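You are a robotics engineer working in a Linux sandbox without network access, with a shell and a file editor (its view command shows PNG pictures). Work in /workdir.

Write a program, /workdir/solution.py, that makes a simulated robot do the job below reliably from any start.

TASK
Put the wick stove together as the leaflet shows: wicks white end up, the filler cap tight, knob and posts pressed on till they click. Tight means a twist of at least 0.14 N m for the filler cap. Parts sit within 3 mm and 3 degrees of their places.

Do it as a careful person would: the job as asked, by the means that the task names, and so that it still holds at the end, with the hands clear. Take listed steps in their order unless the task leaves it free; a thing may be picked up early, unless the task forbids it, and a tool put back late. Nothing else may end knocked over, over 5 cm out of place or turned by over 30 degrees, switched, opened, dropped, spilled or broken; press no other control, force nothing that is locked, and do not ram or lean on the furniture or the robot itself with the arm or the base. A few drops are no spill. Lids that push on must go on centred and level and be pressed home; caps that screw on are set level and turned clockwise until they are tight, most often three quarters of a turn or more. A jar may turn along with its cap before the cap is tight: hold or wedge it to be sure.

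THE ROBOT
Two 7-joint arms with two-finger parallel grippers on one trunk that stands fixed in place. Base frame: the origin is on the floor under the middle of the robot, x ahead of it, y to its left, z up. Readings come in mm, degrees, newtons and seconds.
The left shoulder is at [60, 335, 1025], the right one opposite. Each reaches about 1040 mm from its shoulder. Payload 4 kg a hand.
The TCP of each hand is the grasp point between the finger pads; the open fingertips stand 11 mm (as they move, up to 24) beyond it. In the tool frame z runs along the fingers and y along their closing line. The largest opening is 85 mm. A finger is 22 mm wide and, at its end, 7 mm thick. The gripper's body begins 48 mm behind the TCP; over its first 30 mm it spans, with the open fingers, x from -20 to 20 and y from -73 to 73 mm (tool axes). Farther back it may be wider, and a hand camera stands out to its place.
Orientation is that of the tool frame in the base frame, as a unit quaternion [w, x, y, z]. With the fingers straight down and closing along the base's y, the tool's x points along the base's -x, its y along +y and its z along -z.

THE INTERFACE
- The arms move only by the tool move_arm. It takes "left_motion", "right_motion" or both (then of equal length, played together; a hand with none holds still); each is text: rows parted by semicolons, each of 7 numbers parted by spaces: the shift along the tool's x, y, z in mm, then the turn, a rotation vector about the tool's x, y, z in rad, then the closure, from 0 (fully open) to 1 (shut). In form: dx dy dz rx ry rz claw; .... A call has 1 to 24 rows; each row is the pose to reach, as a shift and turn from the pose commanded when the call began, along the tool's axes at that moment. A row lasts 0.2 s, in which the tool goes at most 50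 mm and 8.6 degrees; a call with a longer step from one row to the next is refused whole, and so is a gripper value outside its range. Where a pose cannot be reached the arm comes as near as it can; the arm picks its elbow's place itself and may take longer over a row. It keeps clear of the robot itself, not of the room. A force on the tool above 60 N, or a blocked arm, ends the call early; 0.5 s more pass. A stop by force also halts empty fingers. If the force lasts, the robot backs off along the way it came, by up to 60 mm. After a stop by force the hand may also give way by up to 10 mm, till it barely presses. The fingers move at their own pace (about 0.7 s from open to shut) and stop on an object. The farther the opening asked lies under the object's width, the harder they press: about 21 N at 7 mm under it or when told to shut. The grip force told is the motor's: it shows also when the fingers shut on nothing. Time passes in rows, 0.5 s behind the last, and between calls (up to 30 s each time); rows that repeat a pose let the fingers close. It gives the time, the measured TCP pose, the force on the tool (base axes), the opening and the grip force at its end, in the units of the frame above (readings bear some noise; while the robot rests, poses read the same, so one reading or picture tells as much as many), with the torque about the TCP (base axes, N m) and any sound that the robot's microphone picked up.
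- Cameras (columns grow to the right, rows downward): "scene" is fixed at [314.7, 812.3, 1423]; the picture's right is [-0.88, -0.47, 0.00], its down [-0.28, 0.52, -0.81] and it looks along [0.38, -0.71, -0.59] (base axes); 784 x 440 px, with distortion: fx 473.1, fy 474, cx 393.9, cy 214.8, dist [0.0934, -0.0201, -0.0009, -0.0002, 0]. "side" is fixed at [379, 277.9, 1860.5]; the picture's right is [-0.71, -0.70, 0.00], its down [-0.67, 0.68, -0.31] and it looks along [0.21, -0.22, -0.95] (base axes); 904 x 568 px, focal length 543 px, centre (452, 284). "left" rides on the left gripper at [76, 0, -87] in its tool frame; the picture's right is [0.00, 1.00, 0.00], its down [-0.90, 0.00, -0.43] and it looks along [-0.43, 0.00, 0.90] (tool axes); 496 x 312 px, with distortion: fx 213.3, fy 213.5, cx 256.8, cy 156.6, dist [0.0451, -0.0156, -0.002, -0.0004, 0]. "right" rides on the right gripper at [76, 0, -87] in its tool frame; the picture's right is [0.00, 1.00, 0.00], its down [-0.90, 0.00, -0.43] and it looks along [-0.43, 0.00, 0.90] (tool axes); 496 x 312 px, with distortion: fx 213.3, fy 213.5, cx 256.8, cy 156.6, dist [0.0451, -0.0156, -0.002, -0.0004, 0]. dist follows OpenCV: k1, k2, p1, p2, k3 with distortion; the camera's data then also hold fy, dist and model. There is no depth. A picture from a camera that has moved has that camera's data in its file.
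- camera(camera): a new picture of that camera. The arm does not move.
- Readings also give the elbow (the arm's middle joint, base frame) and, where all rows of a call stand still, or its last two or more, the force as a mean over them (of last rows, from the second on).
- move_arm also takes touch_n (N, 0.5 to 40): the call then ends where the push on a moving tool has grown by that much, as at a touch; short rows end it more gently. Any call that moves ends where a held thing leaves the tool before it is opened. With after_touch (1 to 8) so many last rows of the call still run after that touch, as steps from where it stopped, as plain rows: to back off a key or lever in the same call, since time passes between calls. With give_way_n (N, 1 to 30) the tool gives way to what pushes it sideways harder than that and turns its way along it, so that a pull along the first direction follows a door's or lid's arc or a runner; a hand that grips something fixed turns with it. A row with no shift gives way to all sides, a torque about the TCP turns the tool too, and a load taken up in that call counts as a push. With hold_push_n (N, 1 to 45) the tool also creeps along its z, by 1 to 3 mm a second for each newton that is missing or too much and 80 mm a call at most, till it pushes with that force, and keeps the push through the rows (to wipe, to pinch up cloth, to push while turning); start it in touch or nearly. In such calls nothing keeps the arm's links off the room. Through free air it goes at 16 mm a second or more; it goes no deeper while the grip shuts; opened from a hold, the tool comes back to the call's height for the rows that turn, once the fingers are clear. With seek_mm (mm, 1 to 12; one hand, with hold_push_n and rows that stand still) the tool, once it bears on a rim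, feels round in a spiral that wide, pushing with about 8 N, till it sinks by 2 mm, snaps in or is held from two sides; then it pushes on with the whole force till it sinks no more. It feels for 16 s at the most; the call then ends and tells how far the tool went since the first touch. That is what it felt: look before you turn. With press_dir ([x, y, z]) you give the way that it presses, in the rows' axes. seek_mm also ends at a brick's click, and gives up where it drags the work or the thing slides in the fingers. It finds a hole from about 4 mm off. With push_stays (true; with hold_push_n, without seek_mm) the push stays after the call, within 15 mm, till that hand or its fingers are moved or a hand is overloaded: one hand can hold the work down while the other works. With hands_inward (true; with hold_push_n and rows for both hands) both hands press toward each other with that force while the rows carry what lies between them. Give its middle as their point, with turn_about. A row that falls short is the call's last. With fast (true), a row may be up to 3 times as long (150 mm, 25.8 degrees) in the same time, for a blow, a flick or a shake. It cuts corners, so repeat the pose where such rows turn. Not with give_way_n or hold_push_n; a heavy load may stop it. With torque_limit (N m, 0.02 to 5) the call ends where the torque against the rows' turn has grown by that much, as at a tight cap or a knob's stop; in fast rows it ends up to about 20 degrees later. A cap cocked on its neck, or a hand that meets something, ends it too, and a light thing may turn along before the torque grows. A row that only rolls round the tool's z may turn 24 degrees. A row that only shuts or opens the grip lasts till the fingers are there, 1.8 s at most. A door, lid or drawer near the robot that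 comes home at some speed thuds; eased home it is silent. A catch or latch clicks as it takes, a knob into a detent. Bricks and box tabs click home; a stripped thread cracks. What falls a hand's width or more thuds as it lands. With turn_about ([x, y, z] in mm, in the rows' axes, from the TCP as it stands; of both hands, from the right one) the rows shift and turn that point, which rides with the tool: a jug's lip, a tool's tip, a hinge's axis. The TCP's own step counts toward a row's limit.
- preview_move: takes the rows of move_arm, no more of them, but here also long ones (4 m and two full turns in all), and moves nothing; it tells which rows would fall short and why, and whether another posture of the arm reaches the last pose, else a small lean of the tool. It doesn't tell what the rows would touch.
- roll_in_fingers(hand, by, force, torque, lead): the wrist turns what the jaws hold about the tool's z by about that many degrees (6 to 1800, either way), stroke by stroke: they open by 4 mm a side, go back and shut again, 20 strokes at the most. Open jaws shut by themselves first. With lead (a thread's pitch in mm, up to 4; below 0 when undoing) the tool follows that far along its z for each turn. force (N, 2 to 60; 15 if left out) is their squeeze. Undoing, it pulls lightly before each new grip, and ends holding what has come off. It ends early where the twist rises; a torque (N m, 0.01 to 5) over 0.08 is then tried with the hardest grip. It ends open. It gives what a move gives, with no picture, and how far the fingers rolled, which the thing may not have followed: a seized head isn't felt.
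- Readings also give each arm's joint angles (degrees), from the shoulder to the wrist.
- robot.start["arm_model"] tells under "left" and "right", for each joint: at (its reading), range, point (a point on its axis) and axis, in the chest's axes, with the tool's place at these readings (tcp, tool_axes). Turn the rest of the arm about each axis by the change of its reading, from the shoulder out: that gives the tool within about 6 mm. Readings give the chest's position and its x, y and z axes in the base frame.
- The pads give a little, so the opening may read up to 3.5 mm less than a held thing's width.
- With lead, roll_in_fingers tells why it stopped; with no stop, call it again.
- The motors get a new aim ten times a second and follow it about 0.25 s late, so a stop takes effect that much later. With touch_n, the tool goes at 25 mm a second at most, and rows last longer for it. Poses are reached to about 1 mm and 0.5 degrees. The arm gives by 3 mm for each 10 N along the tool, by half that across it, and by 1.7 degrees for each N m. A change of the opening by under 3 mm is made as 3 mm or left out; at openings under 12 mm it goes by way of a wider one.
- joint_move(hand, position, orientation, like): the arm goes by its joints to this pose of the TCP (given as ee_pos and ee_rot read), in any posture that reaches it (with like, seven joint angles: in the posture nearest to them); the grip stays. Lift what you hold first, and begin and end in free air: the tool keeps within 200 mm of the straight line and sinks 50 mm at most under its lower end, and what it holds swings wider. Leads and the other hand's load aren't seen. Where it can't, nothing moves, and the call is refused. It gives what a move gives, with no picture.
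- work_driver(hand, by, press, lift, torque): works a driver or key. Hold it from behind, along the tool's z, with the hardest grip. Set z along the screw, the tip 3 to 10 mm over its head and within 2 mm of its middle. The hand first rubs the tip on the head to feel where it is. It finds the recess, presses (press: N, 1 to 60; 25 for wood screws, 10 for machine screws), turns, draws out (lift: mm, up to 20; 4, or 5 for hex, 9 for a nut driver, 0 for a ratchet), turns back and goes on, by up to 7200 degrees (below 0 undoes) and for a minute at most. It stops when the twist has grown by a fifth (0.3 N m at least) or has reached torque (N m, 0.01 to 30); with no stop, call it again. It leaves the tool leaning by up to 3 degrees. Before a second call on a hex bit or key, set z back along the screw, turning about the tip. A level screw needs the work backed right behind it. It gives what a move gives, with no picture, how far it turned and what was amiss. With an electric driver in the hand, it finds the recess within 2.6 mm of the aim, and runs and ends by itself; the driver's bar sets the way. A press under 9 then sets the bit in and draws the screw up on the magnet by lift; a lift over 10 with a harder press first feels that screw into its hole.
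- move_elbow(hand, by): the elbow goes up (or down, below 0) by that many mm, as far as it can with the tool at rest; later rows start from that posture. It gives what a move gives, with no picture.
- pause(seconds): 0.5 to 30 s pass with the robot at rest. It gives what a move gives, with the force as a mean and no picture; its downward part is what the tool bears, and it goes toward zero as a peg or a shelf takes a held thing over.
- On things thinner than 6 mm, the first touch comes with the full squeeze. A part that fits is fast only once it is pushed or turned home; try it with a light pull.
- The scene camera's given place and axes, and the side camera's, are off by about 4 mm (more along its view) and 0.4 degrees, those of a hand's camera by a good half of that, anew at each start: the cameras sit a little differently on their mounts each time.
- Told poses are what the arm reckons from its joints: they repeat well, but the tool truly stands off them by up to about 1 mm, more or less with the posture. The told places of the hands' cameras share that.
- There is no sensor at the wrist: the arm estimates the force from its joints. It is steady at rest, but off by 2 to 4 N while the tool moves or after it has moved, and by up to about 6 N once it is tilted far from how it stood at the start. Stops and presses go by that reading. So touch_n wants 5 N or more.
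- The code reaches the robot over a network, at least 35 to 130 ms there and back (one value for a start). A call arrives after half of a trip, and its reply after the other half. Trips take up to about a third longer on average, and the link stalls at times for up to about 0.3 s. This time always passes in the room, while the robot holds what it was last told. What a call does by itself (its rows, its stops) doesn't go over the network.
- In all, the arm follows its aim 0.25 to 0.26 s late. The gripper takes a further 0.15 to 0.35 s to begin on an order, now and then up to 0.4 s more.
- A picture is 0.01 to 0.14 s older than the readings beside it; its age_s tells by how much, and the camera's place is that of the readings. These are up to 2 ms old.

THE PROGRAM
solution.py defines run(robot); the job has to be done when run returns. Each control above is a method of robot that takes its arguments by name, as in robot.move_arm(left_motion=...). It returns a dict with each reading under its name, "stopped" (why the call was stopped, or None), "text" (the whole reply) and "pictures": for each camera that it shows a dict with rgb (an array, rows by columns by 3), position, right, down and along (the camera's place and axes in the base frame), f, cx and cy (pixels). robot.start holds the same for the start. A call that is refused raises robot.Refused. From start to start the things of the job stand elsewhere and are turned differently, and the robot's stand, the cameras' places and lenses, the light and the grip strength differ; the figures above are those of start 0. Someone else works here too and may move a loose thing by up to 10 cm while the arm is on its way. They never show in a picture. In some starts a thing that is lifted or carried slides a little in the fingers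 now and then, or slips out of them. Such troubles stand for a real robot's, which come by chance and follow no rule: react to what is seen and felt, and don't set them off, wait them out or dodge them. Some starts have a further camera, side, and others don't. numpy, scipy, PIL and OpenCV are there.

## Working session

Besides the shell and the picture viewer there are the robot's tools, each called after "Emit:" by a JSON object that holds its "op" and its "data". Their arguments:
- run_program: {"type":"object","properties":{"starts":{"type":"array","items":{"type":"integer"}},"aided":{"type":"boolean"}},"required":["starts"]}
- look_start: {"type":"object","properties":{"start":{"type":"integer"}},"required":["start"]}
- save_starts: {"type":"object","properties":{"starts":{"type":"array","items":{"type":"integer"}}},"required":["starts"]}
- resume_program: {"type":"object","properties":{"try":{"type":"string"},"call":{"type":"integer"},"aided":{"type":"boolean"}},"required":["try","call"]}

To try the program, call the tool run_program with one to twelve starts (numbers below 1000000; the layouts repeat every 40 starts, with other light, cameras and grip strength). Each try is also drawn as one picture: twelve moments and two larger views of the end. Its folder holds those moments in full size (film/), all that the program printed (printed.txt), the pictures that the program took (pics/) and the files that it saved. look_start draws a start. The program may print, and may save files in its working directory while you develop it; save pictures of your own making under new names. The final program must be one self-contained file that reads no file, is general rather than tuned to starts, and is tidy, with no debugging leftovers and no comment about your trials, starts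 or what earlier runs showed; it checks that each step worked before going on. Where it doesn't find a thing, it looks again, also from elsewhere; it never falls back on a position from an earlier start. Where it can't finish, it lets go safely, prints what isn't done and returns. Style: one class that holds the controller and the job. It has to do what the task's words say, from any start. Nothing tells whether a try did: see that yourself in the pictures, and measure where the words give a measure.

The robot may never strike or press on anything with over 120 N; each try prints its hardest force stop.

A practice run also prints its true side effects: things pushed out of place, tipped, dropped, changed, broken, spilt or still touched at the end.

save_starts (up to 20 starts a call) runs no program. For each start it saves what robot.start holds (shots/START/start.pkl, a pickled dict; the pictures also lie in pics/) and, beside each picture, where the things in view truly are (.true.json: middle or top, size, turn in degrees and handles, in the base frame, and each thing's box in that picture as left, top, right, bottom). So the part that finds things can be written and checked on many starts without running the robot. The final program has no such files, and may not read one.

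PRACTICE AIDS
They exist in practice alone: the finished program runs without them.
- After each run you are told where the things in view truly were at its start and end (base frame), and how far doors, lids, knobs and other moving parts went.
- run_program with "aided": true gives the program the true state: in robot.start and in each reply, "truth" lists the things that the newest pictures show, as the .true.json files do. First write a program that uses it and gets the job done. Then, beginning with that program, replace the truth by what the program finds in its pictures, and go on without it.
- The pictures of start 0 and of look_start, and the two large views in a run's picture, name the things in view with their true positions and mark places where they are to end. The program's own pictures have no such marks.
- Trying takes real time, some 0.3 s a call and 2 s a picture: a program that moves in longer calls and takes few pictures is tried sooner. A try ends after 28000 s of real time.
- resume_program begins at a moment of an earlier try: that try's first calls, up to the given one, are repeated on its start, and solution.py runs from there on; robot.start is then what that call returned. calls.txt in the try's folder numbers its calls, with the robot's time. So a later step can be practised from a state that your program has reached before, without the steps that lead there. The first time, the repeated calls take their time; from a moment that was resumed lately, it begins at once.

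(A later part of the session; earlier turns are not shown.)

```bash
cd /workdir; cat src/g_job.py
```

```text
# ------------------------------------------------------------------ the job

class Trouble(Exception):
    """Something went otherwise than planned."""


class Missing(Trouble):
    """A part is not where it was thought to be."""


class StoveAssembly:
    """The controller of both arms, and the job that it does."""

    ATTEMPTS = 9
    FOUND = 0.18        # the least evidence for a thing in close views
    PRESENT = 0.12      # the least evidence for a thing where it is expected
    TOUCH = 7           # N
    CLICK = 26          # N
    TIGHT = 0.2         # N m
    DETOUR = 18         # what it costs a plan that a part has to be set down once more
    TAPS = [(0, 0), (2, 0), (-2, 0), (0, 1.7), (0, -1.7), (4, 0), (-4, 0)]      # along and across the pads

    def __init__(self, robot):
        self.robot, self.reading = robot, robot.start
        chest = np.array(robot.start["chest position"])
        self.arms = [Record(name=name, side=side, shoulder=chest + [60, 335 * side, 0], parked=False, opening=OPEN,
                            load=None, mount=CAMERA, white=None) for name, side in zip(HANDS, (1, -1))]
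        self.things, self.stove, self.bench, self.backdrop = [], None, None, None
        self.steps = [Record(name=name, seat=seat, done=False) for name, seat in STEPS]
        self.outlooks, self.reference, self.stands = [], [], []

    # -------------------------------------------------------------- the steps

    def run(self):
        try:
            self.take_stock()
            for name in dict.fromkeys(step.name for step in self.steps):
                if MODELS[name].rod:
                    self.find_rods(name)
                while self.open_steps(name):
                    self.complete(name)
        except Exception as trouble:
            print(f"Stopped: {trouble}.")
        self.withdraw()
        left = [step.name for step in self.steps if not step.done]
        print("Not done: " + ", ".join(left) + "." if left else "The stove is put together.")

    def open_steps(self, name):
        return [step for step in self.steps if step.name == name and not step.done]

    def open_seats(self, name):
        return [self.stove.pose @ step.seat for step in self.open_steps(name)]

    def complete(self, name):
        """Work until one more part of a kind is seen to be fitted, finding it anew after each trouble."""
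        for _ in range(self.ATTEMPTS):
            part = min((thing for thing in self.loose() if thing.name == name),
                       key=lambda thing: (thing.setbacks > 2, thing.sure, norm(middle(thing) - middle(self.stove))))
            try:
                self.bring(part)
                return self.secure(part)
            except (Trouble, self.robot.Refused) as trouble:
                print(f"{part.name}: {trouble}.")
                self.empty_hands()
                part.setbacks += 1
                part.sure, part.lost = False, part.lost or isinstance(trouble, Missing) or part.setbacks % 3 == 0
        raise Trouble(f"the {name} could not be fitted")

    def bring(self, part):
        """Get a part onto a seat, laying it down in between if it can't be turned upright in one go."""
        if not part.sure:
            self.locate(part)
        if self.step_of(part):
            return
        plan = self.plan_fitting(part, self.others(part))
        if not plan:
            self.lay_aside(part)
            self.locate(part)
            plan = self.plan_fitting(part, self.others(part))
        if not plan:
            raise Trouble("there is no way to take it")
        self.pick(part, plan)
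        self.insert(plan.arm, plan)
        if part.shape.clicks:
            self.press(plan.arm, part)
        if part.name == "post" and not part.fast:
            raise Trouble("it doesn't click")
        self.release(plan.arm)
        self.confirm(part, plan.arm)
        if not (part.shape.clicks or part.shape.sinks):
            self.inspect(part)

    def secure(self, part):
        """Finish the step of a part that is on its seat."""
        step = self.step_of(part)
        if not step:
            raise Trouble("it doesn't sit on its seat")
        if part.name == "filler cap":
            self.tighten(part)
        elif part.shape.clicks and not part.fast:
            self.press_from_above(part)
        part.seated, part.views, step.done = True, [], True

    def step_of(self, part):
        """The open step on whose seat a part is."""
        for step in self.open_steps(part.name):
            if misfit(part.shape, part.pose, self.stove.pose @ step.seat) < 1:
                return step
        return None

    # -------------------------------------------------------------- what stands where

    def loose(self):
        return [thing for thing in self.things if thing.name in dict(STEPS) and not thing.seated]

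    def assembly(self):
        return [self.stove] + [thing for thing in self.things if thing.seated]

    def others(self, part=None):
        return [thing for thing in self.things if thing is not part and not thing.lost]

    def region(self, centre, reach, height=0):
        """The corners of a space to search: on the table round a centre, and up to a height over the board."""
        x, y, level = self.stove.pose[:3, 3]
        low, high = np.clip([centre[:2] - reach, centre[:2] + reach], (x - 255, y - 650), (x + 205, y + 475))
        return np.r_[low, level - BOARD_THICKNESS], np.r_[high, level + height]

    def everywhere(self, shape, height=0):
        """All the space in which a thing may be: the board for a block, the table for a part."""
        if shape.level:
            return self.region(middle(self.stove) - [45, 0, 0], (155, 375))
        return self.region(middle(self.stove), np.inf, height)

    def take_stock(self):
        """Find the stove, the two blocks with their wicks and posts, and the other parts."""
        self.place_stove(self.find_stove())
        shape, rough = self.stove.shape, self.stove.pose[:3, 3]
        for arm, (x, y) in product(self.arms, [(-70, 400), (100, 340), (100, 120), (-70, 110)]):
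            self.outlooks.append(self.outlook([arm], rough[None] + [x, arm.side * y, 0], 410, 10))
        views = self.survey()
        self.place_stove(search(shape, views, rough - [40, 40, 24], rough + [40, 40, 24], [])[0])
        edges = apply(self.stove.pose, shape.edges[:, :3])
        close = [self.look_from(*self.outlook([arm], edges, 270, 25)) for arm in self.arms[::-1]]
        self.place_stove(fitted(shape, self.stove.pose, views + close, [3, 3, 3, 0.01, 0.01, 2]))
        if evidence(shape, self.stove.pose, close) < self.FOUND:
            raise Trouble("the stove isn't where it seemed to be")
        for name in ("wick rack", "post rack", "heat shield", "pan support", "outer chimney", "inner chimney",
                     "flame spreader", "filler cap", "knob"):
            pose, _ = search(MODELS[name], views, *self.everywhere(MODELS[name]), self.things)
            self.things.append(make_thing(name, pose))

    def find_rods(self, name):
        """Look closely at the block of wicks or posts, and keep views of the bench from before any of them is taken."""
        rack = next(thing for thing in self.things if thing.name == f"{name} rack")
        for _ in range(self.ATTEMPTS):
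            try:
                self.locate(rack)
                break
            except Missing:
                rack.lost = True
        else:
            raise Trouble(f"the {name}s are nowhere to be seen")
        rods = [make_thing(name, rack.pose @ shift(*stand)) for stand in STANDS[name]]
        for rod in rods:
            rod.sure, rod.views = True, rack.views
        self.things = [thing for thing in self.things if thing is not rack]
        self.things += [make_thing(f"{name} block", rack.pose), *rods]
        self.stands = [make_thing(name, rod.pose) for rod in rods]
        self.reference = self.survey()

    def find_stove(self):
        """A rough pose of the stove from the first pictures or, failing that, from new ones."""
        pictures = self.robot.start["pictures"]
        for arm in self.arms:
            self.rest(arm)
        for x in (450, 600, None):
            views = [make_view(pictures[name], camera_pose(pictures[name]), tool, OPEN) for name, tool in
                     [("scene", None)] + [(hand, camera_pose(pictures[hand]) @ inv(CAMERA)) for hand in HANDS]]
            for view in views:
                view.white = board_colour([view])
            pose, score = search(MODELS["stove"], views, [400, -350, 690], [950, 350, 790], [])
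            if score > 0.15:
                return pose
            if x:
                for arm in self.arms:
                    self.rest(arm, shift(x, 200 * arm.side, 1100) @ turn(y=-20) @ turn(z=180) @ DOWN)
                pictures = {name: self.robot.camera(camera=name)["pictures"][name] for name in ("scene", *HANDS)}
                for arm in self.arms:
                    self.rest(arm)
        raise Trouble("the stove is nowhere to be seen")

    def place_stove(self, pose):
        board = shift(*pose[:3, 3])
        self.stove, self.backdrop = make_thing("stove", pose), make_thing("backdrop", board)
        self.bench = make_thing("bench", board)
        self.things = [self.stove, self.bench, make_thing("counter", board), make_thing("pot", board)]

    def locate(self, part):
        """Find a part from close by. A lost one is first looked for in the holes near it, then all round."""
        shape, wide = part.shape, []
        if shape.rod and self.find_in_holes(part):
            return
        if part.lost or shape.rod:
            wide = self.survey()
            self.update_others(part, wide)
        seats = self.open_seats(part.name)
        if wide:
            near = self.region(middle(part), 130, top(self.stove) - self.stove.pose[2, 3])
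            regions = [near] * (not shape.level) + [self.everywhere(shape, 20)] * bool(part.decoys)
            part.pose, _ = max((search(shape, wide, *region, self.others(part), seats, part.decoys)
                                for region in regions), key=lambda pair: pair[1])
            part.lost = False
        part.views = self.look_closely([part])
        height = max(0, bottom(part) - self.stove.pose[2, 3]) + 15 * bool(wide)
        region = self.region(middle(part), 30 if shape.rod else 60, height)
        pose, score = search(shape, part.views + wide * shape.rod, *region, self.others(part), seats, guess=part.pose)
        self.require(part, score, self.FOUND, "it isn't where it seemed to be")
        if part.name == "post" and abs(pose[2, 2]) < 0.9:
            ways = np.array([pose, pose @ shape.flip @ shift(z=shape.height - shape.clicks)])
            glints = sum(glint(ways, view, self.others(part)) for view in part.views)
            pose = ways[np.argmax(glints + 0.1 * ways[:, :3, 2] @ part.heading + [0.01, 0])]
        part.pose, part.sure = shift(z=max(0, -clearance(shape, pose, [self.bench]))) @ pose, True

    @staticmethod
    def require(part, score, least, complaint):
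        """Give a place up if too little speaks for the part there; the more often it was missed, the less will do."""
        if score < least * max(0.92 ** len(part.decoys), 0.7):
            part.decoys.append(middle(part))
            raise Missing(complaint)

    def find_in_holes(self, rod):
        """Whether a lost rod stands in one of the empty holes near where it was last."""
        holes = [make_thing(rod.name, pose) for pose in self.open_seats(rod.name)] + self.stands
        fellows = [thing for thing in self.others(rod) if thing.name == rod.name]
        holes = [hole for hole in holes
                 if norm((middle(hole) - middle(rod))[:2]) < 45 and clearance(rod.shape, hole.pose, fellows) > 0]
        if not holes:
            return False
        views, known = self.look_closely(holes), self.others(rod)
        pose, score = max((try_hole(rod.shape, hole.pose, views, known) for hole in holes), key=lambda pair: pair[1])
        if score > self.FOUND:
            rod.pose, rod.views, rod.sure, rod.lost = pose, views, True, False
        return rod.sure

    def update_others(self, part, views):
        """Follow the stove if it has been pushed aside, and the loose parts that somebody has moved."""
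        motion = fit(self.assembly(), views, [8, 8, 0.1, 0.01, 0.01, 5], (8, 8, 6, 4, 3, 2, 1.5), self.others(part))
        if misfit(self.stove.shape, motion @ self.stove.pose, self.stove.pose) > 0.7:
            for thing in self.assembly():
                thing.pose = motion @ thing.pose
        for thing in self.loose():
            if thing is not part and not thing.shape.rod:
                known = self.others(thing)
                pose, score = search(thing.shape, views, *self.region(middle(thing), 110), known)
                if score > 1.5 * evidence(thing.shape, thing.pose, views, 0, known):
                    thing.pose, thing.sure = pose, False

    # -------------------------------------------------------------- looking

    def outlook(self, arms, target, distance, *wishes):
        for extra in (0, 60, 140):
            found = plan_look(arms, target, distance + extra, self.others() + [self.backdrop], *wishes)
            if found:
                return found
        raise Trouble("it is out of the hands' sight")

    def survey(self):
        """Views of the whole bench, always from the same places. The first ones also calibrate the cameras."""
        shots = []
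        for arm, tool in self.outlooks:
            self.travel(arm, tool, OPEN)
            shots.append(self.shoot(arm))
        for arm in self.arms:
            if arm.white is None:
                own = [shot for shot in shots if shot.arm is arm]
                arm.mount = calibrate([shot.picture for shot in own], own[0].opening)
                arm.white = board_colour([self.develop(shot) for shot in own])
        views = [self.develop(shot) for shot in shots]
        for view in views:
            view.trust = np.where(shows_table(view, self.bench), 1, 0.4).astype(np.float16)
        for view, old in zip(views, self.reference):
            view.before = old, self.stove.pose[2, 3] + 28
        return views

    def look_closely(self, things):
        """Views of some things from new sides.

        A knob or cap gets four, which show its ends; all else gets two. Rows of rods and fallen rods are seen across.
        """
        shape, pose, views = things[0].shape, things[0].pose, things[0].views[-1:]
        points = np.concatenate([apply(thing.pose, shape.points if shape.level else shape.spots) for thing in things])
        across = pose[:3, 0] * shape.level + np.cross(pose[:3, 2], UP) * shape.rod
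        axis, count = (pose[:3, 2], 4) if shape.mouth else (across, 2)
        for _ in range(count):
            place = self.outlook(self.arms, points, 175 + 0.4 * np.ptp(points, axis=0).max(), 30, views, axis)
            views.append(self.look_from(*place))
< truncated lines 299-362 >
...e, place) for place in [part.pose] + self.open_seats(part.name)) > 1:
            raise Trouble("it sits askew")

    # -------------------------------------------------------------- handling parts

    def plan(self, part, targets, tolls, drops, known):
        """A plan that keeps well off the back of the table or, failing that, one that doesn't."""
        return (plan_transfer(self.arms, part, targets, tolls, drops, known + [self.backdrop])
                or plan_transfer(self.arms, part, targets, tolls, drops, known))

    def plan_fitting(self, part, known):
        """The plan for the first open seat that is easy to get to, or else the best one."""
        plans = []
        for seat in self.open_seats(part.name):
            plans += filter(None, [self.plan(part, [seat], [0], part.shape.drops, known)])
            if plans and plans[-1].cost < 3.5:
                break
        return min(plans, key=lambda plan: plan.cost, default=None)

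    def pick(self, part, plan):
        """Take a last look at a part from just behind the grasp, then take it."""
        arm, shape, known = plan.arm, part.shape, self.others(part)
        self.travel(arm, plan.pose @ plan.grasp @ shift(z=-HOVER), plan.opening)
        view = self.look(arm)
        sigma = [1.5, 1.5, 0.5, 1, 1, 1] if abs(plan.pose[2, 2]) > 0.995 else [1.5, 1.5, 1.5, 2, 2, 2]
        part.pose = fitted(shape, plan.pose, [view] + part.views, sigma, blockers=known)
        self.require(part, presence(shape, part.pose, [view], known), self.PRESENT, "it is no longer in its place")
        grasp = part.pose @ plan.grasp
        self.go(arm, grasp @ shift(z=-HOVER + 10))
        if self.go(arm, grasp, 4, self.TOUCH) and norm((self.tool(arm) - grasp)[:3, 3]) > 2.5:
            self.go(arm, grasp @ shift(z=-HOVER))
            raise Missing("the fingers met something on their way")
        if shape.rod and abs(part.pose[2, 2]) < 0.3:      # it lies, and is pinched best from the ground up
            self.go(arm, shift(z=-4) @ grasp, 1, self.TOUCH)
            self.go(arm, shift(z=0.5) @ self.tool(arm))
        x, _, z = (inv(self.tool(arm)) @ grasp)[:3, 3]
        self.set_fingers(arm, 0)
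        if not self.holds(arm, plan.grip):
            self.set_fingers(arm, max(plan.opening, self.width(arm) + 6))
            self.go(arm, grasp @ shift(z=-HOVER))
            raise Missing("the fingers missed it")
        arm.load = Record(part=part, grip=plan.grip, hold=shift(x, 0, z) @ inv(plan.grasp), home=self.tool(arm))
        part.heading = np.zeros(3)

    def holds(self, arm, grip):
        return self.width(arm) > 1 and abs(self.width(arm) - grip.width) < 3.5

    @staticmethod
    def carrying(arm, pose, height=0):
        """The tool pose that has the load at a height over a pose."""
        return shift(z=height) @ pose @ inv(arm.load.hold)

    def insert(self, arm, plan):
        """Line the load up over its seat by sight and lower it by feel, trying a little aside if it meets the rim."""
        part, shape = arm.load.part, arm.load.part.shape
        over = shift(z=shape.rise) @ plan.goal
        self.travel(arm, self.carrying(arm, over))
        for _ in range(2):
            if shape.rod:
                self.go(arm, self.carrying(arm, plan_showing(arm, over, self.others(part))), 10)
            view = self.look(arm)
            self.sight(arm, view)
            ray = part.pose[:3, 3] - view.eye
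            self.go(arm, self.carrying(arm, over), 10)
            self.go(arm, self.carrying(arm, plan.goal, shape.entry + 7), 4, self.TOUCH)
            view = self.look(arm)
            if plan.grip.y:
                self.sight(arm, view)
            goal = self.register(view) @ plan.goal
            across = self.tool(arm)[:3, 1]
            for x, y in self.TAPS:
                aim = shift(*x * np.cross(across, UP) + y * across) @ goal
                self.go(arm, self.carrying(arm, aim, shape.entry + 4), 5, self.TOUCH)
                self.go(arm, self.carrying(arm, aim, plan.drop or -8), 1.3, self.TOUCH)
                height = (part.pose - goal)[2, 3]
                if height < plan.drop + (8 if shape.rod else 3):
                    part.pose = plan.goal
                    return
                if shape.rod and -12 < height - shape.entry < 18 and abs(height - shape.entry) > 2.5:
                    arm.load.hold = inv(self.tool(arm)) @ shift(*ray * (shape.entry - height) / ray[2]) @ part.pose
                self.go(arm, shift(z=4) @ self.tool(arm))
            self.go(arm, self.carrying(arm, over), 10)
        raise Trouble("it doesn't go onto its seat")

    def press(self, arm, part):
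        """Push a part straight down from a light touch, and listen for its click."""
        pose = part.pose
        self.go(arm, shift(z=-21) @ self.tool(arm), 1, self.CLICK)
        part.pose, part.fast = pose, part.fast or "snap" in self.reading["text"]

    def release(self, arm):
        """Take the push off the load, let go of it and draw back."""
        load, arm.load = arm.load, None
        push = self.reading[f"{arm.name}_contact_force"][2]
        if push > 5:
            self.call(arm, inv(self.tool(arm)) @ shift(z=[0.7 * (push - 3)] * 2) @ self.tool(arm))
        self.set_fingers(arm, load.grip.release)
        self.go(arm, self.tool(arm) @ shift(z=-HOVER), 10)

    def plan_aside(self, part):
        """The plan to set a part down on a free spot, if possible so that it can go to its seat from there."""
        shape, known, plans = part.shape, self.others(part), []
        crowd = [thing for thing in known if thing is not self.bench]
        spots = self.stove.pose[:3, 3] + np.r_[grid(span(-160, 60, 20), span(-380, 360, 20), [0]),
                                               grid(span(-160, 60, 20), span(-580, -520, 20), [-BOARD_THICKNESS])]
        merits = separation(crowd, spots + 15 * UP, shape.radius + 70) - norm(spots[:, :2] - [560, 0], axis=1) / 20
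        turns = np.array([*turn(z=np.arange(0, 360, 45)) @ turn(y=90)] + [np.eye(4)] * (not shape.rod))
        rests = shift(z=-apply(turns, shape.points - shape.middle)[..., 2].min(1)) @ turns @ shift(*-shape.middle)
        while merits.max() > shape.radius / 2 and not any(plan.cost < self.DETOUR for plan in plans):
            spot = spots[merits.argmax()]
            merits[norm(spots - spot, axis=1) < 170] = 0
            targets = shift(*spot) @ rests
            onward = [self.plan_fitting(make_thing(part.name, pose), known) for pose in targets]
            tolls = np.where(clearance(shape, targets, crowd) < 10, np.inf,
                             [plan.cost if plan else self.DETOUR for plan in onward])
            plans += filter(None, [self.plan(part, targets, tolls, (0,) if shape.rod else (0, 4, 8), known)])
        return min(plans, key=lambda plan: plan.cost, default=None)

    def lay_aside(self, part):
        plan = self.plan_aside(part)
        if not plan:
            raise Trouble("there is no way to take it")
        self.pick(part, plan)
        self.set_down(plan.arm, self.carrying(plan.arm, plan.goal, plan.drop))

    def set_down(self, arm, tool):
        self.travel(arm, shift(z=15) @ tool)
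        self.go(arm, shift(z=-4) @ tool, 1.3, self.TOUCH)
        self.release(arm)

    def upright_tool(self, part, height, opening, stroke=0):
        """The arm and upright tool pose that suit best to work on a part, with the fingertips at a height on it."""
        centre = shift(*apply(part.pose, height * UP[None])[0])
        tools = centre @ turn(z=np.arange(0, 360, 5)) @ DOWN @ shift(z=-fingertip(opening))
        swept = tools[:, None] @ turn(z=span(0, stroke, 30))
        gaps = room(swept, opening + 10, self.others(part)).min(1)
        costs = [effort(arm, swept, HOVER).max(1) + crowding(gaps) - gaps / 10 + 0.3 * arm.parked for arm in self.arms]
        which, index = np.unravel_index(np.argmin(costs), np.shape(costs))
        if np.isinf(costs[which][index]):
            raise Trouble("it is out of reach")
        return self.arms[which], tools[index]

    def press_from_above(self, part):
        """Press a part home with the fingertips on its shoulder."""
        pin = 6 * part.shape.rod
        arm, tool = self.upright_tool(part, part.shape.clicks + 3, pin)
        self.travel(arm, shift(z=HOVER) @ tool, pin and 24)
        self.go(arm, tool, 4, self.TOUCH)
        self.set_fingers(arm, 0)
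        self.go(arm, shift(z=-9) @ tool, 1.3, self.TOUCH)
        self.press(arm, part)
        self.go(arm, shift(z=8) @ tool)
        self.set_fingers(arm, pin and 24)
        self.go(arm, shift(z=HOVER) @ tool)
        if not part.fast:
            raise Trouble("it doesn't click")

    def tighten(self, cap):
        """Screw the cap down in short strokes, which keep the fingers off the burner, till it stands three twists."""
        seat = self.stove.pose @ shift(*NECK, 90)
        cap.pose = seat
        arm, tool = self.upright_tool(cap, -2, 30, 65)
        self.travel(arm, shift(z=HOVER) @ tool, 42)
        tool = self.register(self.look(arm)) @ tool
        self.go(arm, shift(z=HOVER - 10) @ tool)
        if self.go(arm, tool, 4, self.TOUCH):
            raise Trouble("the fingers met something on their way")
        stops = 0
        for _ in range(32):
            self.reading = self.robot.roll_in_fingers(hand=arm.name, by=60, force=20, torque=self.TIGHT, lead=2)
            stops = stops + 1 if self.reading["stopped"] else 0
            self.set_fingers(arm, 39)
            self.go(arm, tool)
            if stops == 3:
                break
        self.go(arm, shift(z=HOVER) @ tool)
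        if stops < 3:
            raise Trouble("it doesn't come tight")
        cap.pose = shift(z=-6) @ seat
        self.confirm(cap, arm)

    def empty_hands(self):
        """Set back whatever a hand still holds or, failing that, lower it onto what is under it."""
        for arm in self.arms:
            with suppress(Trouble):
                if arm.load:
                    arm.load.part.heading = -(arm.load.home @ arm.load.hold)[:3, 2]
                    self.set_down(arm, arm.load.home)
            with suppress(Trouble):
                if arm.load:
                    drop = bottom(arm.load.part) - bottom(self.stove) + BOARD_THICKNESS
                    self.go(arm, shift(z=-drop) @ self.tool(arm), 4, self.TOUCH)
            if arm.load:
                self.release(arm)

    def withdraw(self):
        try:
            self.empty_hands()
            for arm in self.arms:
                self.park(arm)
        except (Trouble, self.robot.Refused) as trouble:
            print(f"A hand is not clear: {trouble}.")

    # -------------------------------------------------------------- moving

    def tool(self, arm):
        pose = shift(*self.reading[f"{arm.name}_ee_pos"])
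        pose[:3, :3] = Rotation.from_quat(np.roll(self.reading[f"{arm.name}_ee_rot"], -1)).as_matrix()
        return pose

    def width(self, arm):
        return self.reading[f"{arm.name}_grip_width"]

    def call(self, arm, steps, **options):
        """One call of move_arm, with steps from where the tool is. Notices when the load is gone."""
        rows = np.c_[steps[:, :3, 3], np.radians(rotation_vector(steps)), np.full(len(steps), 1 - arm.opening / OPEN)]
        text = "; ".join(" ".join(f"{value:.4f}" for value in row) for row in rows)
        self.reading = self.robot.move_arm(**{f"{arm.name}_motion": text}, **options)
        arm.parked, stopped = False, self.reading["stopped"] or ""
        if arm.load:
            arm.load.part.pose = self.tool(arm) @ arm.load.hold
            arm.load.part.fast |= "snap" in self.reading["text"]
            if "left the tool" in stopped or not self.holds(arm, arm.load.grip):
                arm.load.part.lost, arm.load = True, None
                raise Missing("it slipped out of the fingers")
        return stopped

    def follow(self, arm, tools, touch=None):
        """Pass through tool poses and come to rest. Tells whether a touch of that many N ended the move."""
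        options = {"touch_n": touch} if touch else {}
        for first in range(0, len(tools), 23):
            leg = tools[first:first + 23]
            stopped = self.call(arm, inv(self.tool(arm)) @ np.r_[leg, leg[-1:]], **options)
            if touch and "as much as was asked" in stopped:
                return True
            if stopped or norm((self.tool(arm) - leg[-1])[:3, 3]) > 12 + (touch or 0) / 2:
                raise Trouble("the arm didn't get there")
        return False

    def go(self, arm, goal, step=35, touch=None):
        return self.follow(arm, interpolate(arm, [self.tool(arm), goal], step), touch)

    def set_fingers(self, arm, opening):
        arm.opening = opening
        self.call(arm, np.array([np.eye(4)] * 2))

    def travel(self, arm, goal, opening=None):
        """Rise, cross over everything, and come down with care. Loose parts may have been moved to anywhere."""
        for other in self.arms:
            if other is not arm:
                self.park(other)
        load = arm.load
        opening = self.width(arm) if opening is None else opening
        known = self.others(load and load.part)
        floor = max([top(thing) for thing in self.loose() if not (thing.shape.rod or thing.lost)]
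                    + [self.stove.pose[2, 3] + thing.shape.height * thing.lost for thing in self.things])
        points = apply(load.hold, load.part.shape.points) if load else np.zeros((0, 3))
        for caution in ((floor, MARGIN if load and load.part.shape.rod else 30), (0, MARGIN)):
            route = plan_route(arm, self.tool(arm), goal, max(opening, self.width(arm)), points, known, *caution)
            if strain(arm.shoulder, route[1:]).max() < np.inf:
                break
        if route[0, 2, 3] > self.tool(arm)[2, 3] + 1:
            self.go(arm, route[0], 20 if load else 35)
        arm.opening = arm.opening if load else opening
        self.follow(arm, interpolate(arm, [self.tool(arm), *route[1:]], 35))
        if route[-1, 2, 3] > goal[2, 3] + 1 and self.go(arm, goal, 20, 10):
            raise Trouble("the hand met something on its way")

    @staticmethod
    def resting_pose(arm):
        return shift(*REST * [1, arm.side, 1]) @ turn(z=180) @ DOWN

    def park(self, arm):
        if not arm.parked:
            self.travel(arm, self.resting_pose(arm), OPEN)
            self.rest(arm)

    def rest(self, arm, tool=None):
        """Go by the joints, through free air, to a posture with the elbow up and the wrist unwound."""
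        arm.parked, tool = tool is None, self.resting_pose(arm) if tool is None else tool
        orientation = np.roll(Rotation.from_matrix(tool[:3, :3]).as_quat(), 1)
        self.reading = self.robot.joint_move(hand=arm.name, position=tool[:3, 3].tolist(),
                                             orientation=orientation.tolist(), like=[0, 10, 0, 90, 0, 80, 0])


def run(robot):
    StoveAssembly(robot).run()
```

```bash
cd /workdir; sed -n 296,366p src/g_job.py
```

```text
        for _ in range(count):
            place = self.outlook(self.arms, points, 175 + 0.4 * np.ptp(points, axis=0).max(), 30, views, axis)
            views.append(self.look_from(*place))
        return views[-count:]

    def look_from(self, arm, tool):
        self.travel(arm, tool, OPEN)
        return self.look(arm)

    def look(self, arm):
        return self.develop(self.shoot(arm))

    def shoot(self, arm):
        picture = self.robot.camera(camera=arm.name)["pictures"][arm.name]
        tool = camera_pose(picture) @ inv(CAMERA)
        tool[:3, 3] = self.tool(arm)[:3, 3]
        return Record(arm=arm, picture=picture, tool=tool, opening=self.width(arm))

    @staticmethod
    def develop(shot):
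        view = make_view(shot.picture, shot.tool @ shot.arm.mount, shot.tool, shot.opening)
        view.white = shot.arm.white
        return view

    def register(self, view):
        """The small motion that takes the stove as it is known to the stove as one view shows it."""
        return fit(self.assembly(), [view], [1.2, 1.2, 0.4, 0.1, 0.1, 0.3], blockers=self.others())

    def sight(self, arm, view):
        """See how the load sits in the fingers, which let it slide and swivel; one held by its wall droops, too."""
        tool, load = self.tool(arm), arm.load
        shape, known, wall = load.part.shape, self.others(load.part), bool(load.grip.y)
        pads = tool @ shift(z=fingertip(load.grip.width) - load.grip.depth)
        pivot = shift(*pads[:3, 3]) @ swing(tool[:3, 2], -UP) @ shift(*-tool[:3, 3]) @ tool
        blind = shape.rod and angle(view.eye - load.part.pose[:3, 3], UP) < 7
        sigma = [0.3, 0.2, 0.1, 0.2, 0.15, 0.4] if blind else [0.6, 0.2, 0.9, 0.4 + 0.8 * wall, 2, 0.4]
        slide, droop, swivel = grid(span(0, 16, 4), span(-9 * wall, 9 * wall, 1.5), span(-6 * wall, 6 * wall, 2)).T
        poses = shift(z=-slide) @ pivot @ turn(droop, swivel) @ inv(pivot) @ tool @ load.hold
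        odds = np.maximum(1 - slide / (10 if shape.rod else 34), 0.68) - abs(droop) / 100 - abs(swivel) / 200
        best = np.argsort(-evidence(shape, poses, [view], 2, known, 2) * odds)[:6]
        options = dict(reaches=(6, 4, 3, 2, 1.5, 1.5), blockers=known, pivot=pivot)
        poses = np.array([fitted(shape, pose, [view], sigma, **options) for pose in poses[best]])
        scores = evidence(shape, poses, [view], 0, known)
        if shape.radius > 45 and not shape.rod and scores.max() < 0.15:
            raise Trouble("it has turned in the fingers")
        load.part.pose = poses[np.argmax(scores * odds[best])]
        load.hold = inv(tool) @ load.part.pose

    def confirm(self, part, arm):
        """See where a part that was just let go has come to rest."""
        view, known = self.look(arm), self.others(part)
        motion = self.register(view)
        pose = fitted(part.shape, motion @ part.pose, [view], [1, 1, 1, 1, 1, 0.5], blockers=known)
        part.pose, part.views = inv(motion) @ pose, [view]
        if not part.fast and presence(part.shape, pose, [view], known) < self.PRESENT:
            raise Missing("it can't be seen on its seat")

    def inspect(self, part):
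        """Look at a part on its seat from two more sides, which show if it sits askew or beside its hole."""
        shape, views, known = part.shape, self.look_closely([part]), self.others(part)
        if shape.rod:
            if try_hole(shape, part.pose, views, known)[1] < self.FOUND:
                raise Missing("it isn't in its hole")
            return
        region = self.region(middle(part), 20, bottom(part) - self.stove.pose[2, 3] + 15)
        pose, _ = search(shape, views, *region, known, [part.pose])
        if min(misfit(shape, pose, place) for place in [part.pose] + self.open_seats(part.name)) > 1:
            raise Trouble("it sits askew")

    # -------------------------------------------------------------- handling parts
```

```bash
cd /workdir; cat src/c_robot.py src/f_plan.py
```

```text
# ------------------------------------------------------------------ the robot

HANDS = ("left", "right")
OPEN = 85.0
UPPER_ARM, FOREARM, WRIST = 420.8, 314.3, 310.0
REST = np.array([380, 480, 1080])       # where the left hand waits; the right one waits opposite
CAMERA = shift(75.7, 0, -87) @ turn(y=-25.5) @ turn(z=90)      # nominal, in the tool frame


def fingertip(opening):
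    """How far the fingertips stand beyond the TCP."""
    return np.sqrt(57.49 ** 2 - (opening / 2 - 5.7) ** 2) - 33.3


@lru_cache(maxsize=None)
def hand_model(opening):
    """The hand's solids, and points on it with the room that each one needs."""
    h, tip = opening / 2, fingertip(opening)
    fingers, bulk = [], []
    for s in (-1, 1):
        fingers += [box((-11, 11), (s * h, s * (h + 7)), (tip - 8, tip)),
                    box((-11, 11), (s * h, s * (h + 13)), (tip - 38, tip - 6))]
        bulk += [box((-18, 18), (s * (h + 2), s * (h + 32)), (tip - 55, tip - 38)),
                 box((-16, 16), (s * (2 + 0.4 * h), s * (58 + 0.4 * h)), (-90, tip - 55))]
    bulk += [box((-20, 20), (-40, 40), (-100, -48)), box((20, 100), (-15, 15), (-115, -83)),
             box((-56, -30), (-20, 20), (-118, -82)), box((35, 82), (-47, 47), (-166, -138))]
    wrist = grid([0], [0], span(-WRIST, -135, 20))
    groups = [(skin(s, 4.5), 0) for s in fingers] + [(skin(s, 13), 4) for s in bulk] + [(wrist, 54)]
    return Record(fingers=fingers + bulk[:4], points=np.concatenate([p for p, _ in groups]),
                  room=np.concatenate([np.full(len(p), room) for p, room in groups]))


def arm_posture(shoulder, tools):
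    """Wrist and elbow of the arm with its elbow up, for tool poses."""
    wrist = tools[..., :3, 3] - WRIST * tools[..., :3, 2]
    length = norm(wrist - shoulder, axis=-1, keepdims=True)
    out = (wrist - shoulder) / length
    along = (UPPER_ARM ** 2 - FOREARM ** 2 + length ** 2) / (2 * length)
    rise = np.sqrt(np.maximum(UPPER_ARM ** 2 - along ** 2, 0))
    return wrist, shoulder + along * out + rise * unit(UP - out * out[..., 2:])


def strain(shoulder, tools, beyond=np.inf):
    """How awkward tool poses are for the arm: 0 is easy, `beyond` or more is out of reach."""
    wrist, elbow = arm_posture(shoulder, tools)
    length, pointing = norm(wrist - shoulder, axis=-1), tools[..., :3, 2]
    bend = angle(wrist - elbow, pointing)
    roll = angle(np.cross(pointing, wrist - elbow), tools[..., :3, 1])
    other_arm = np.array([shoulder[:2], REST[:2] * [1, np.sign(shoulder[1])]]) * [1, -1]
    gap = norm(wrist[..., None, :2] - other_arm, axis=-1).min(-1)
    cost = 0
    for value, easy, limit in ((length, 640, 722), (length, 400, 310), (bend, 92, 112), (bend, 45, 18), (gap, 240, 185),
                               (roll, 80, 140), (angle(pointing, -UP), 20, 62)):
        excess = np.maximum((value - easy) / (limit - easy), 0)
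        cost = cost + np.where(excess > 1, beyond * np.maximum(excess, 1) ** 4, excess ** 2)
    return cost


# ------------------------------------------------------------------ planning

HOVER = 45      # how far behind its grasp a hand takes a last look
MARGIN = 16     # the least gap at which a hand and its load pass things


def room(tools, opening, things, horizon=70):
    """How near the hand comes to any of the things, at each tool pose."""
    hand = hand_model(round(opening))
    return (separation(things, apply(tools, hand.points), horizon) - hand.room).min(-1)


def crowding(gaps):
    """What it costs to pass things at these gaps."""
    return np.where(gaps < 0.6, np.inf, (np.maximum(7 - gaps, 0) / 6) ** 2)


def effort(arm, tools, rise=0):
    """What it costs an arm to reach tool poses and to rise from them."""
    across = np.maximum(-arm.side * tools[..., 1, 3] - 100, 0) / 200
    return (strain(arm.shoulder, tools) + strain(arm.shoulder, shift(z=rise) @ tools)) / 2 + across ** 4


@lru_cache(maxsize=None)
def holds(name):
    """The ways to hold a part: the tool's poses in its frame, their grips, costs, levers and fingers' corners."""
    part, found = make_thing(name, np.eye(4)), []
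    for grip in part.shape.grips:
        tip = fingertip(grip.width)
        pads = [(0, grip.depth), (0, grip.depth / 2), (0, 1)]
        pads += [(side * (11 - inset), inset) for inset in (5.5, 3.6, 2.1) for side in (-1, 1)]
        ways = np.array([(anchor, x, depth, pitch, flip) for anchor, (x, depth), pitch, flip in product(
            grip.anchors, pads, range(-180, 180, 15), (0, 180) if grip.x or grip.y else (0,))])
        anchor, x, depth, pitch, flip = ways.T
        tools = (turn(z=grip.yaw) @ shift(grip.x, grip.y, anchor) @ turn(z=flip) @ turn(y=pitch) @ DOWN
                 @ shift(-x, 0, depth - tip))
        heights = np.arange(grip.low, grip.high) + 0.5
        on_pad = apply(inv(tools) @ turn(z=grip.yaw), grid([grip.x], [grip.y], heights))
        touching = (abs(on_pad[..., 0]) <= 11) & (on_pad[..., 2] <= tip)
        contact = np.maximum(touching.sum(1), 0.1)
        cost = (8 / np.minimum(contact, 22) + np.minimum(abs(pitch), 45) / (45 if grip.y else 90)
                + abs(anchor - grip.anchors[0]) / 60 + abs(x) / 25 + (grip.depth - depth) / (10 if grip.y else 40))
        if part.shape.rod:
            slant = angle((tools @ CAMERA)[:, :3, 3], UP)
            cost += part.shape.height / 110 * np.maximum(1 - slant / 12, 0)      # the camera can't see its foot
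        lever = abs(touching @ heights / contact - part.shape.middle[2]) * part.shape.height / 150 / contact
        corners = np.concatenate([grid([-11, 11], np.array([-1, 1]) * (grip.width / 2 + out), [tip - back])
                                  for out, back in ((4, 0), (16, 6), (35, 38))])
        for k in np.nonzero((contact >= 4) & (room(tools, grip.width + 6, [part]) > 0))[0]:
            found.append(Record(tool=tools[k], grip=grip, cost=cost[k], lever=lever[k], corners=corners))
    return found


def cheapest(costs, extra):
    """The index with the least total cost, and that cost; `extra` is asked for as few indices as need be."""
    best = None, np.inf
    order = np.argsort(costs)
    for batch in np.split(order, range(6, len(order), 6)):
        batch = batch[costs[batch] < best[1]]
        if not len(batch):
            break
        totals = costs[batch] + extra(batch)
        best = min(best, (batch[totals.argmin()], totals.min()), key=lambda pair: pair[1])
    return best


def squared_up(thing):
    """A thing's pose; if it is round, turned about its axis so that its y is level."""
    if thing.shape.spin:
        return thing.pose
    x, y, _ = thing.pose[2, :3]
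    return thing.pose @ turn(z=np.degrees(np.arctan2(y, x)))


def grasp_options(arms, thing, turns, goals, tolls, obstacles):
    """For each arm and hold, the tool poses at which a thing may be taken and set down, and what each costs."""
    shape, ways = thing.shape, holds(thing.name)
    held, corners = (np.array(column)[:, None] for column in zip(*((way.tool, way.corners) for way in ways)))
    for arm, end in product(arms, [np.eye(4)] + [shape.flip] * shape.reversible):
        pose = squared_up(thing) @ end
        tools = pose @ turns @ held, goals @ held
        costs = [effort(arm, tools[0], HOVER + 15), effort(arm, tools[1], shape.rise + 10) + tolls]
        for cost, poses in zip(costs, tools):
            k, spin = np.nonzero(np.isfinite(cost))
            gaps = separation(obstacles, apply(poses[k, spin], corners[k, 0]), 1).min(1)
            cost[k, spin] += np.where(gaps < 0.6, np.inf, 0)
        lean = max(np.hypot(*pose[:2, 2]), np.hypot(*goals[:, :2, 2].T).max())
        for k, way in enumerate(ways):
            base = way.cost + lean * way.lever + 0.3 * arm.parked
            yield Record(bound=base + costs[0][k].min() + costs[1][k].min(), base=base, arm=arm, pose=pose,
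                         grip=way.grip, picks=tools[0][k], places=tools[1][k], costs=[cost[k] for cost in costs])


def transfers(arms, thing, targets, tolls, drops, obstacles):
    """The ways to take a thing and to let it go at one of the heights `drops` over a target, the best first.

    Each target costs its toll.
    """
    turns = turn(z=np.arange(0, 360, thing.shape.spin or 15))
    which, heights, spins = grid(range(len(targets)), drops, range(len(turns))).T
    goals, tolls = np.array(targets)[which] @ turns[spins], np.array(tolls)[which] + heights / 30
    options = grasp_options(arms, thing, turns, shift(z=heights) @ goals, tolls, obstacles)
    backs, ready = shift(z=-np.array([0, HOVER / 2, HOVER])), []
    for option in sorted((option for option in options if option.bound < np.inf), key=lambda one: one.bound)[:300]:
        while ready and ready[0].cost <= option.bound:
            yield ready.pop(0)
        grip, here = option.grip, make_thing(thing.name, option.pose)

        def near_pick(opening):
            return lambda k: np.maximum(
                crowding(room(option.picks[k, None] @ backs, opening, obstacles).min(1)),
                crowding(4 + room(option.picks[k, None] @ backs, opening, [here]).min(1)))

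        def near_place(k):
            tools = option.places[k, None]
            path = np.concatenate([tools @ backs, shift(z=np.array([15, 35])) @ tools], 1)
            return crowding(room(path, grip.release, obstacles).min(1))

        (pick, pick_cost), opening = min(
            ((cheapest(option.costs[0] + 0.6 * (spare < 16), near_pick(grip.width + spare)), grip.width + spare)
             for spare in (16, 9)), key=lambda pair: pair[0][1])
        place, place_cost = cheapest(option.costs[1], near_place) if pick is not None else (None, 0)
        if place is not None:
            ready.append(Record(cost=option.base + pick_cost + place_cost, arm=option.arm, grip=grip, opening=opening,
                                pose=option.pose, grasp=inv(option.pose) @ option.picks[pick], drop=heights[place],
                                goal=goals[place] @ inv(turns[pick])))
            ready.sort(key=lambda plan: plan.cost)
    yield from ready


def plan_transfer(arms, thing, targets, tolls, drops, obstacles):
    """The best of those ways for which the whole route is within the arm's reach."""
    for plan in islice(transfers(arms, thing, targets, tolls, drops, obstacles), 12):
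        start, goal = plan.pose @ plan.grasp, shift(z=thing.shape.rise) @ plan.goal @ plan.grasp
        load = apply(inv(plan.grasp), thing.shape.points)
        route = plan_route(plan.arm, start, goal, plan.grip.width, load, obstacles)
        if strain(plan.arm.shoulder, route).max() < np.inf:
            return plan
    return None


def plan_look(arms, target, distance, obstacles, slant=30, unlike=(), axis=(0, 0, 0)):
    """The arm and tool pose from which to look at the middle of some points.

    The view differs from earlier ones, most from the last, and runs partly along the axis.
    """
    yaw, pitch, roll = grid(np.arange(0, 360, 15), np.arange(-10, 61, 10), [-20, 0, 20]).T
    tools = turn(z=yaw) @ turn(y=pitch) @ turn(x=roll) @ DOWN
    rays = (tools @ CAMERA)[:, :3, :3] @ unit(np.array([0, -0.14, 1]))
    eyes = target.mean(0) - distance * rays
    tools[:, :3, 3] = eyes - (tools @ CAMERA)[:, :3, 3]
    costs = (angle(rays, -UP) - slant) ** 2 / 400 + abs(roll) / 100 + abs(yaw - 180) / (30 * slant)
    for view, least in zip(unlike[::-1], (50, 30, 30)):
        costs += np.maximum(least - angle(rays, target.mean(0) - view.eye), 0) ** 2 / 200
    costs += 8 * np.maximum(0.55 * norm(axis) - abs(rays @ axis), 0)

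    def extra(batch):
        shown = [unblocked(target, np.ones(len(target), bool), eye, obstacles).mean() for eye in eyes[batch]]
        return crowding(room(tools[batch], OPEN, obstacles, 90) - 22) + 6 * (1 - np.array(shown))

    choices = [(cheapest(costs + effort(arm, tools, 40) + 0.8 * arm.parked, extra), arm) for arm in arms]
    (index, cost), arm = min(choices, key=lambda choice: choice[0][1])
    return (arm, tools[index]) if np.isfinite(cost) else None


def plan_showing(arm, pose, obstacles):
    """The nearest place beside a pose at which the hand's camera sees its rod's foot against a plain ground."""
    load = arm.load
    offsets = grid(span(-40, 40, 5), span(-40, 40, 5), [0])
    tool = pose @ inv(load.hold)
    rims = [apply(thing.pose, points) for thing in obstacles for points in [thing.shape.edges[:, :3]] + [
        apply(solid.pose, ring(solid.outer, solid.high)[:, :3]) for solid in thing.shape.solids if solid.round]]
    ray = unit((pose - tool @ arm.mount)[:3, 3])
    gaps = norm(np.cross(np.concatenate(rims) - pose[:3, 3] - offsets[:, None], ray), axis=-1).min(1)
    costs = np.maximum(13 - gaps, 0) / 2 + norm(offsets, axis=1) / 30 + effort(arm, shift(*offsets.T) @ tool).clip(0, 9)

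    def extra(batch):
        ways = shift(*(offsets[batch, None] * span(0.2, 1, 0.2)[:, None]).transpose(2, 0, 1))
        gaps = np.minimum(room(ways @ tool, load.grip.width, obstacles),
                          clearance(load.part.shape, ways @ pose, obstacles))
        return crowding(gaps.min(1) - 3).clip(0, 20)

    return shift(*offsets[cheapest(costs, extra)[0]]) @ pose


def coordinates(arm, tool):
    """A tool pose as place, lean and roll, the roll counted so that the wrist never winds up."""
    lean = swing(-UP, tool[:3, 2])
    x, y, _ = -(inv(lean) @ tool)[:3, 0]
    out = tool[:3, 3] - WRIST * tool[:3, 2] - arm.shoulder
    bearing = np.degrees(np.arctan2(out[1], out[0]))
    return np.r_[tool[:3, 3], rotation_vector(lean)[:2], (np.degrees(np.arctan2(y, x)) - bearing) % 360 + bearing]


def interpolate(arm, waypoints, step, twist=7.5):
    """Tool poses after the first waypoint along all the others, at most `step` mm and `twist` degrees apart."""
    marks = np.array([coordinates(arm, tool) for tool in waypoints])
    legs = np.diff(marks, axis=0)
    rows = np.maximum(norm(legs[:, :3], axis=1) / step, norm(legs[:, 3:], axis=1) / twist)
    reached = np.r_[0, np.cumsum(rows + 1e-6)]
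    x, y, z, lean_x, lean_y, roll = (np.interp(span(0, reached[-1], 1)[1:], reached, values) for values in marks.T)
    return shift(x, y, z) @ turn(lean_x, lean_y) @ turn(z=roll) @ DOWN


def plan_route(arm, start, goal, opening, load, obstacles, floor=0, margin=MARGIN):
    """Poses from over the start to over the goal that keep hand and load off all things and over the floor."""
    hand = hand_model(round(opening))
    body, needs = np.concatenate([hand.points, load]), np.r_[hand.room, np.zeros(len(load))] + margin
    ceiling = max(map(top, obstacles))

    def lifted(*detour):
        tools = np.concatenate([[start], interpolate(arm, [start, *detour, goal], 20, 10)])
        points = apply(tools, body)
        lowest = (points[..., 2] - needs).min(1)
        least = np.maximum(floor - lowest, 0)
        lifts = np.maximum(ceiling - lowest, least)
        sinking = lifts > least
        while sinking.any():
            gaps = (separation(obstacles, points[sinking] + lifts[sinking, None, None] * UP, 130) - needs).min(1)
            lifts[sinking] = np.maximum(lifts[sinking] - np.maximum(gaps + 4, 0), least[sinking])
            sinking[sinking] = (gaps > 0) & (lifts[sinking] > least[sinking])
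        lifts = ndimage.maximum_filter1d(lifts, 3)
        for first, last in combinations(range(len(lifts)), 2):
            between = slice(first, last + 1)
            lifts[between] = np.maximum(lifts[between], np.linspace(lifts[first], lifts[last], last - first + 1))
        return shift(z=lifts) @ tools

    def cost(tools):
        return tools[:, 2, 3].max() + 1.6 * len(tools) + 40 * strain(arm.shoulder, tools, 8).max()

    routes = [lifted()]
    climbs = routes[0][:, 2, 3].max() > routes[0][[0, -1], 2, 3].max() + 30
    if (climbs and len(load)) or strain(arm.shoulder, routes[0]).max() > 1:
        direct, aside = interpolate(arm, [start, goal], 25), unit(np.cross(UP, goal[:3, 3] - start[:3, 3]))
        routes += [lifted(shift(*(off * aside)) @ direct[round(part * (len(direct) - 1))])
                   for part, off in product((0.4, 0.8, 1), (-160, -100, 100, 160))]
    return min(routes, key=cost)
```

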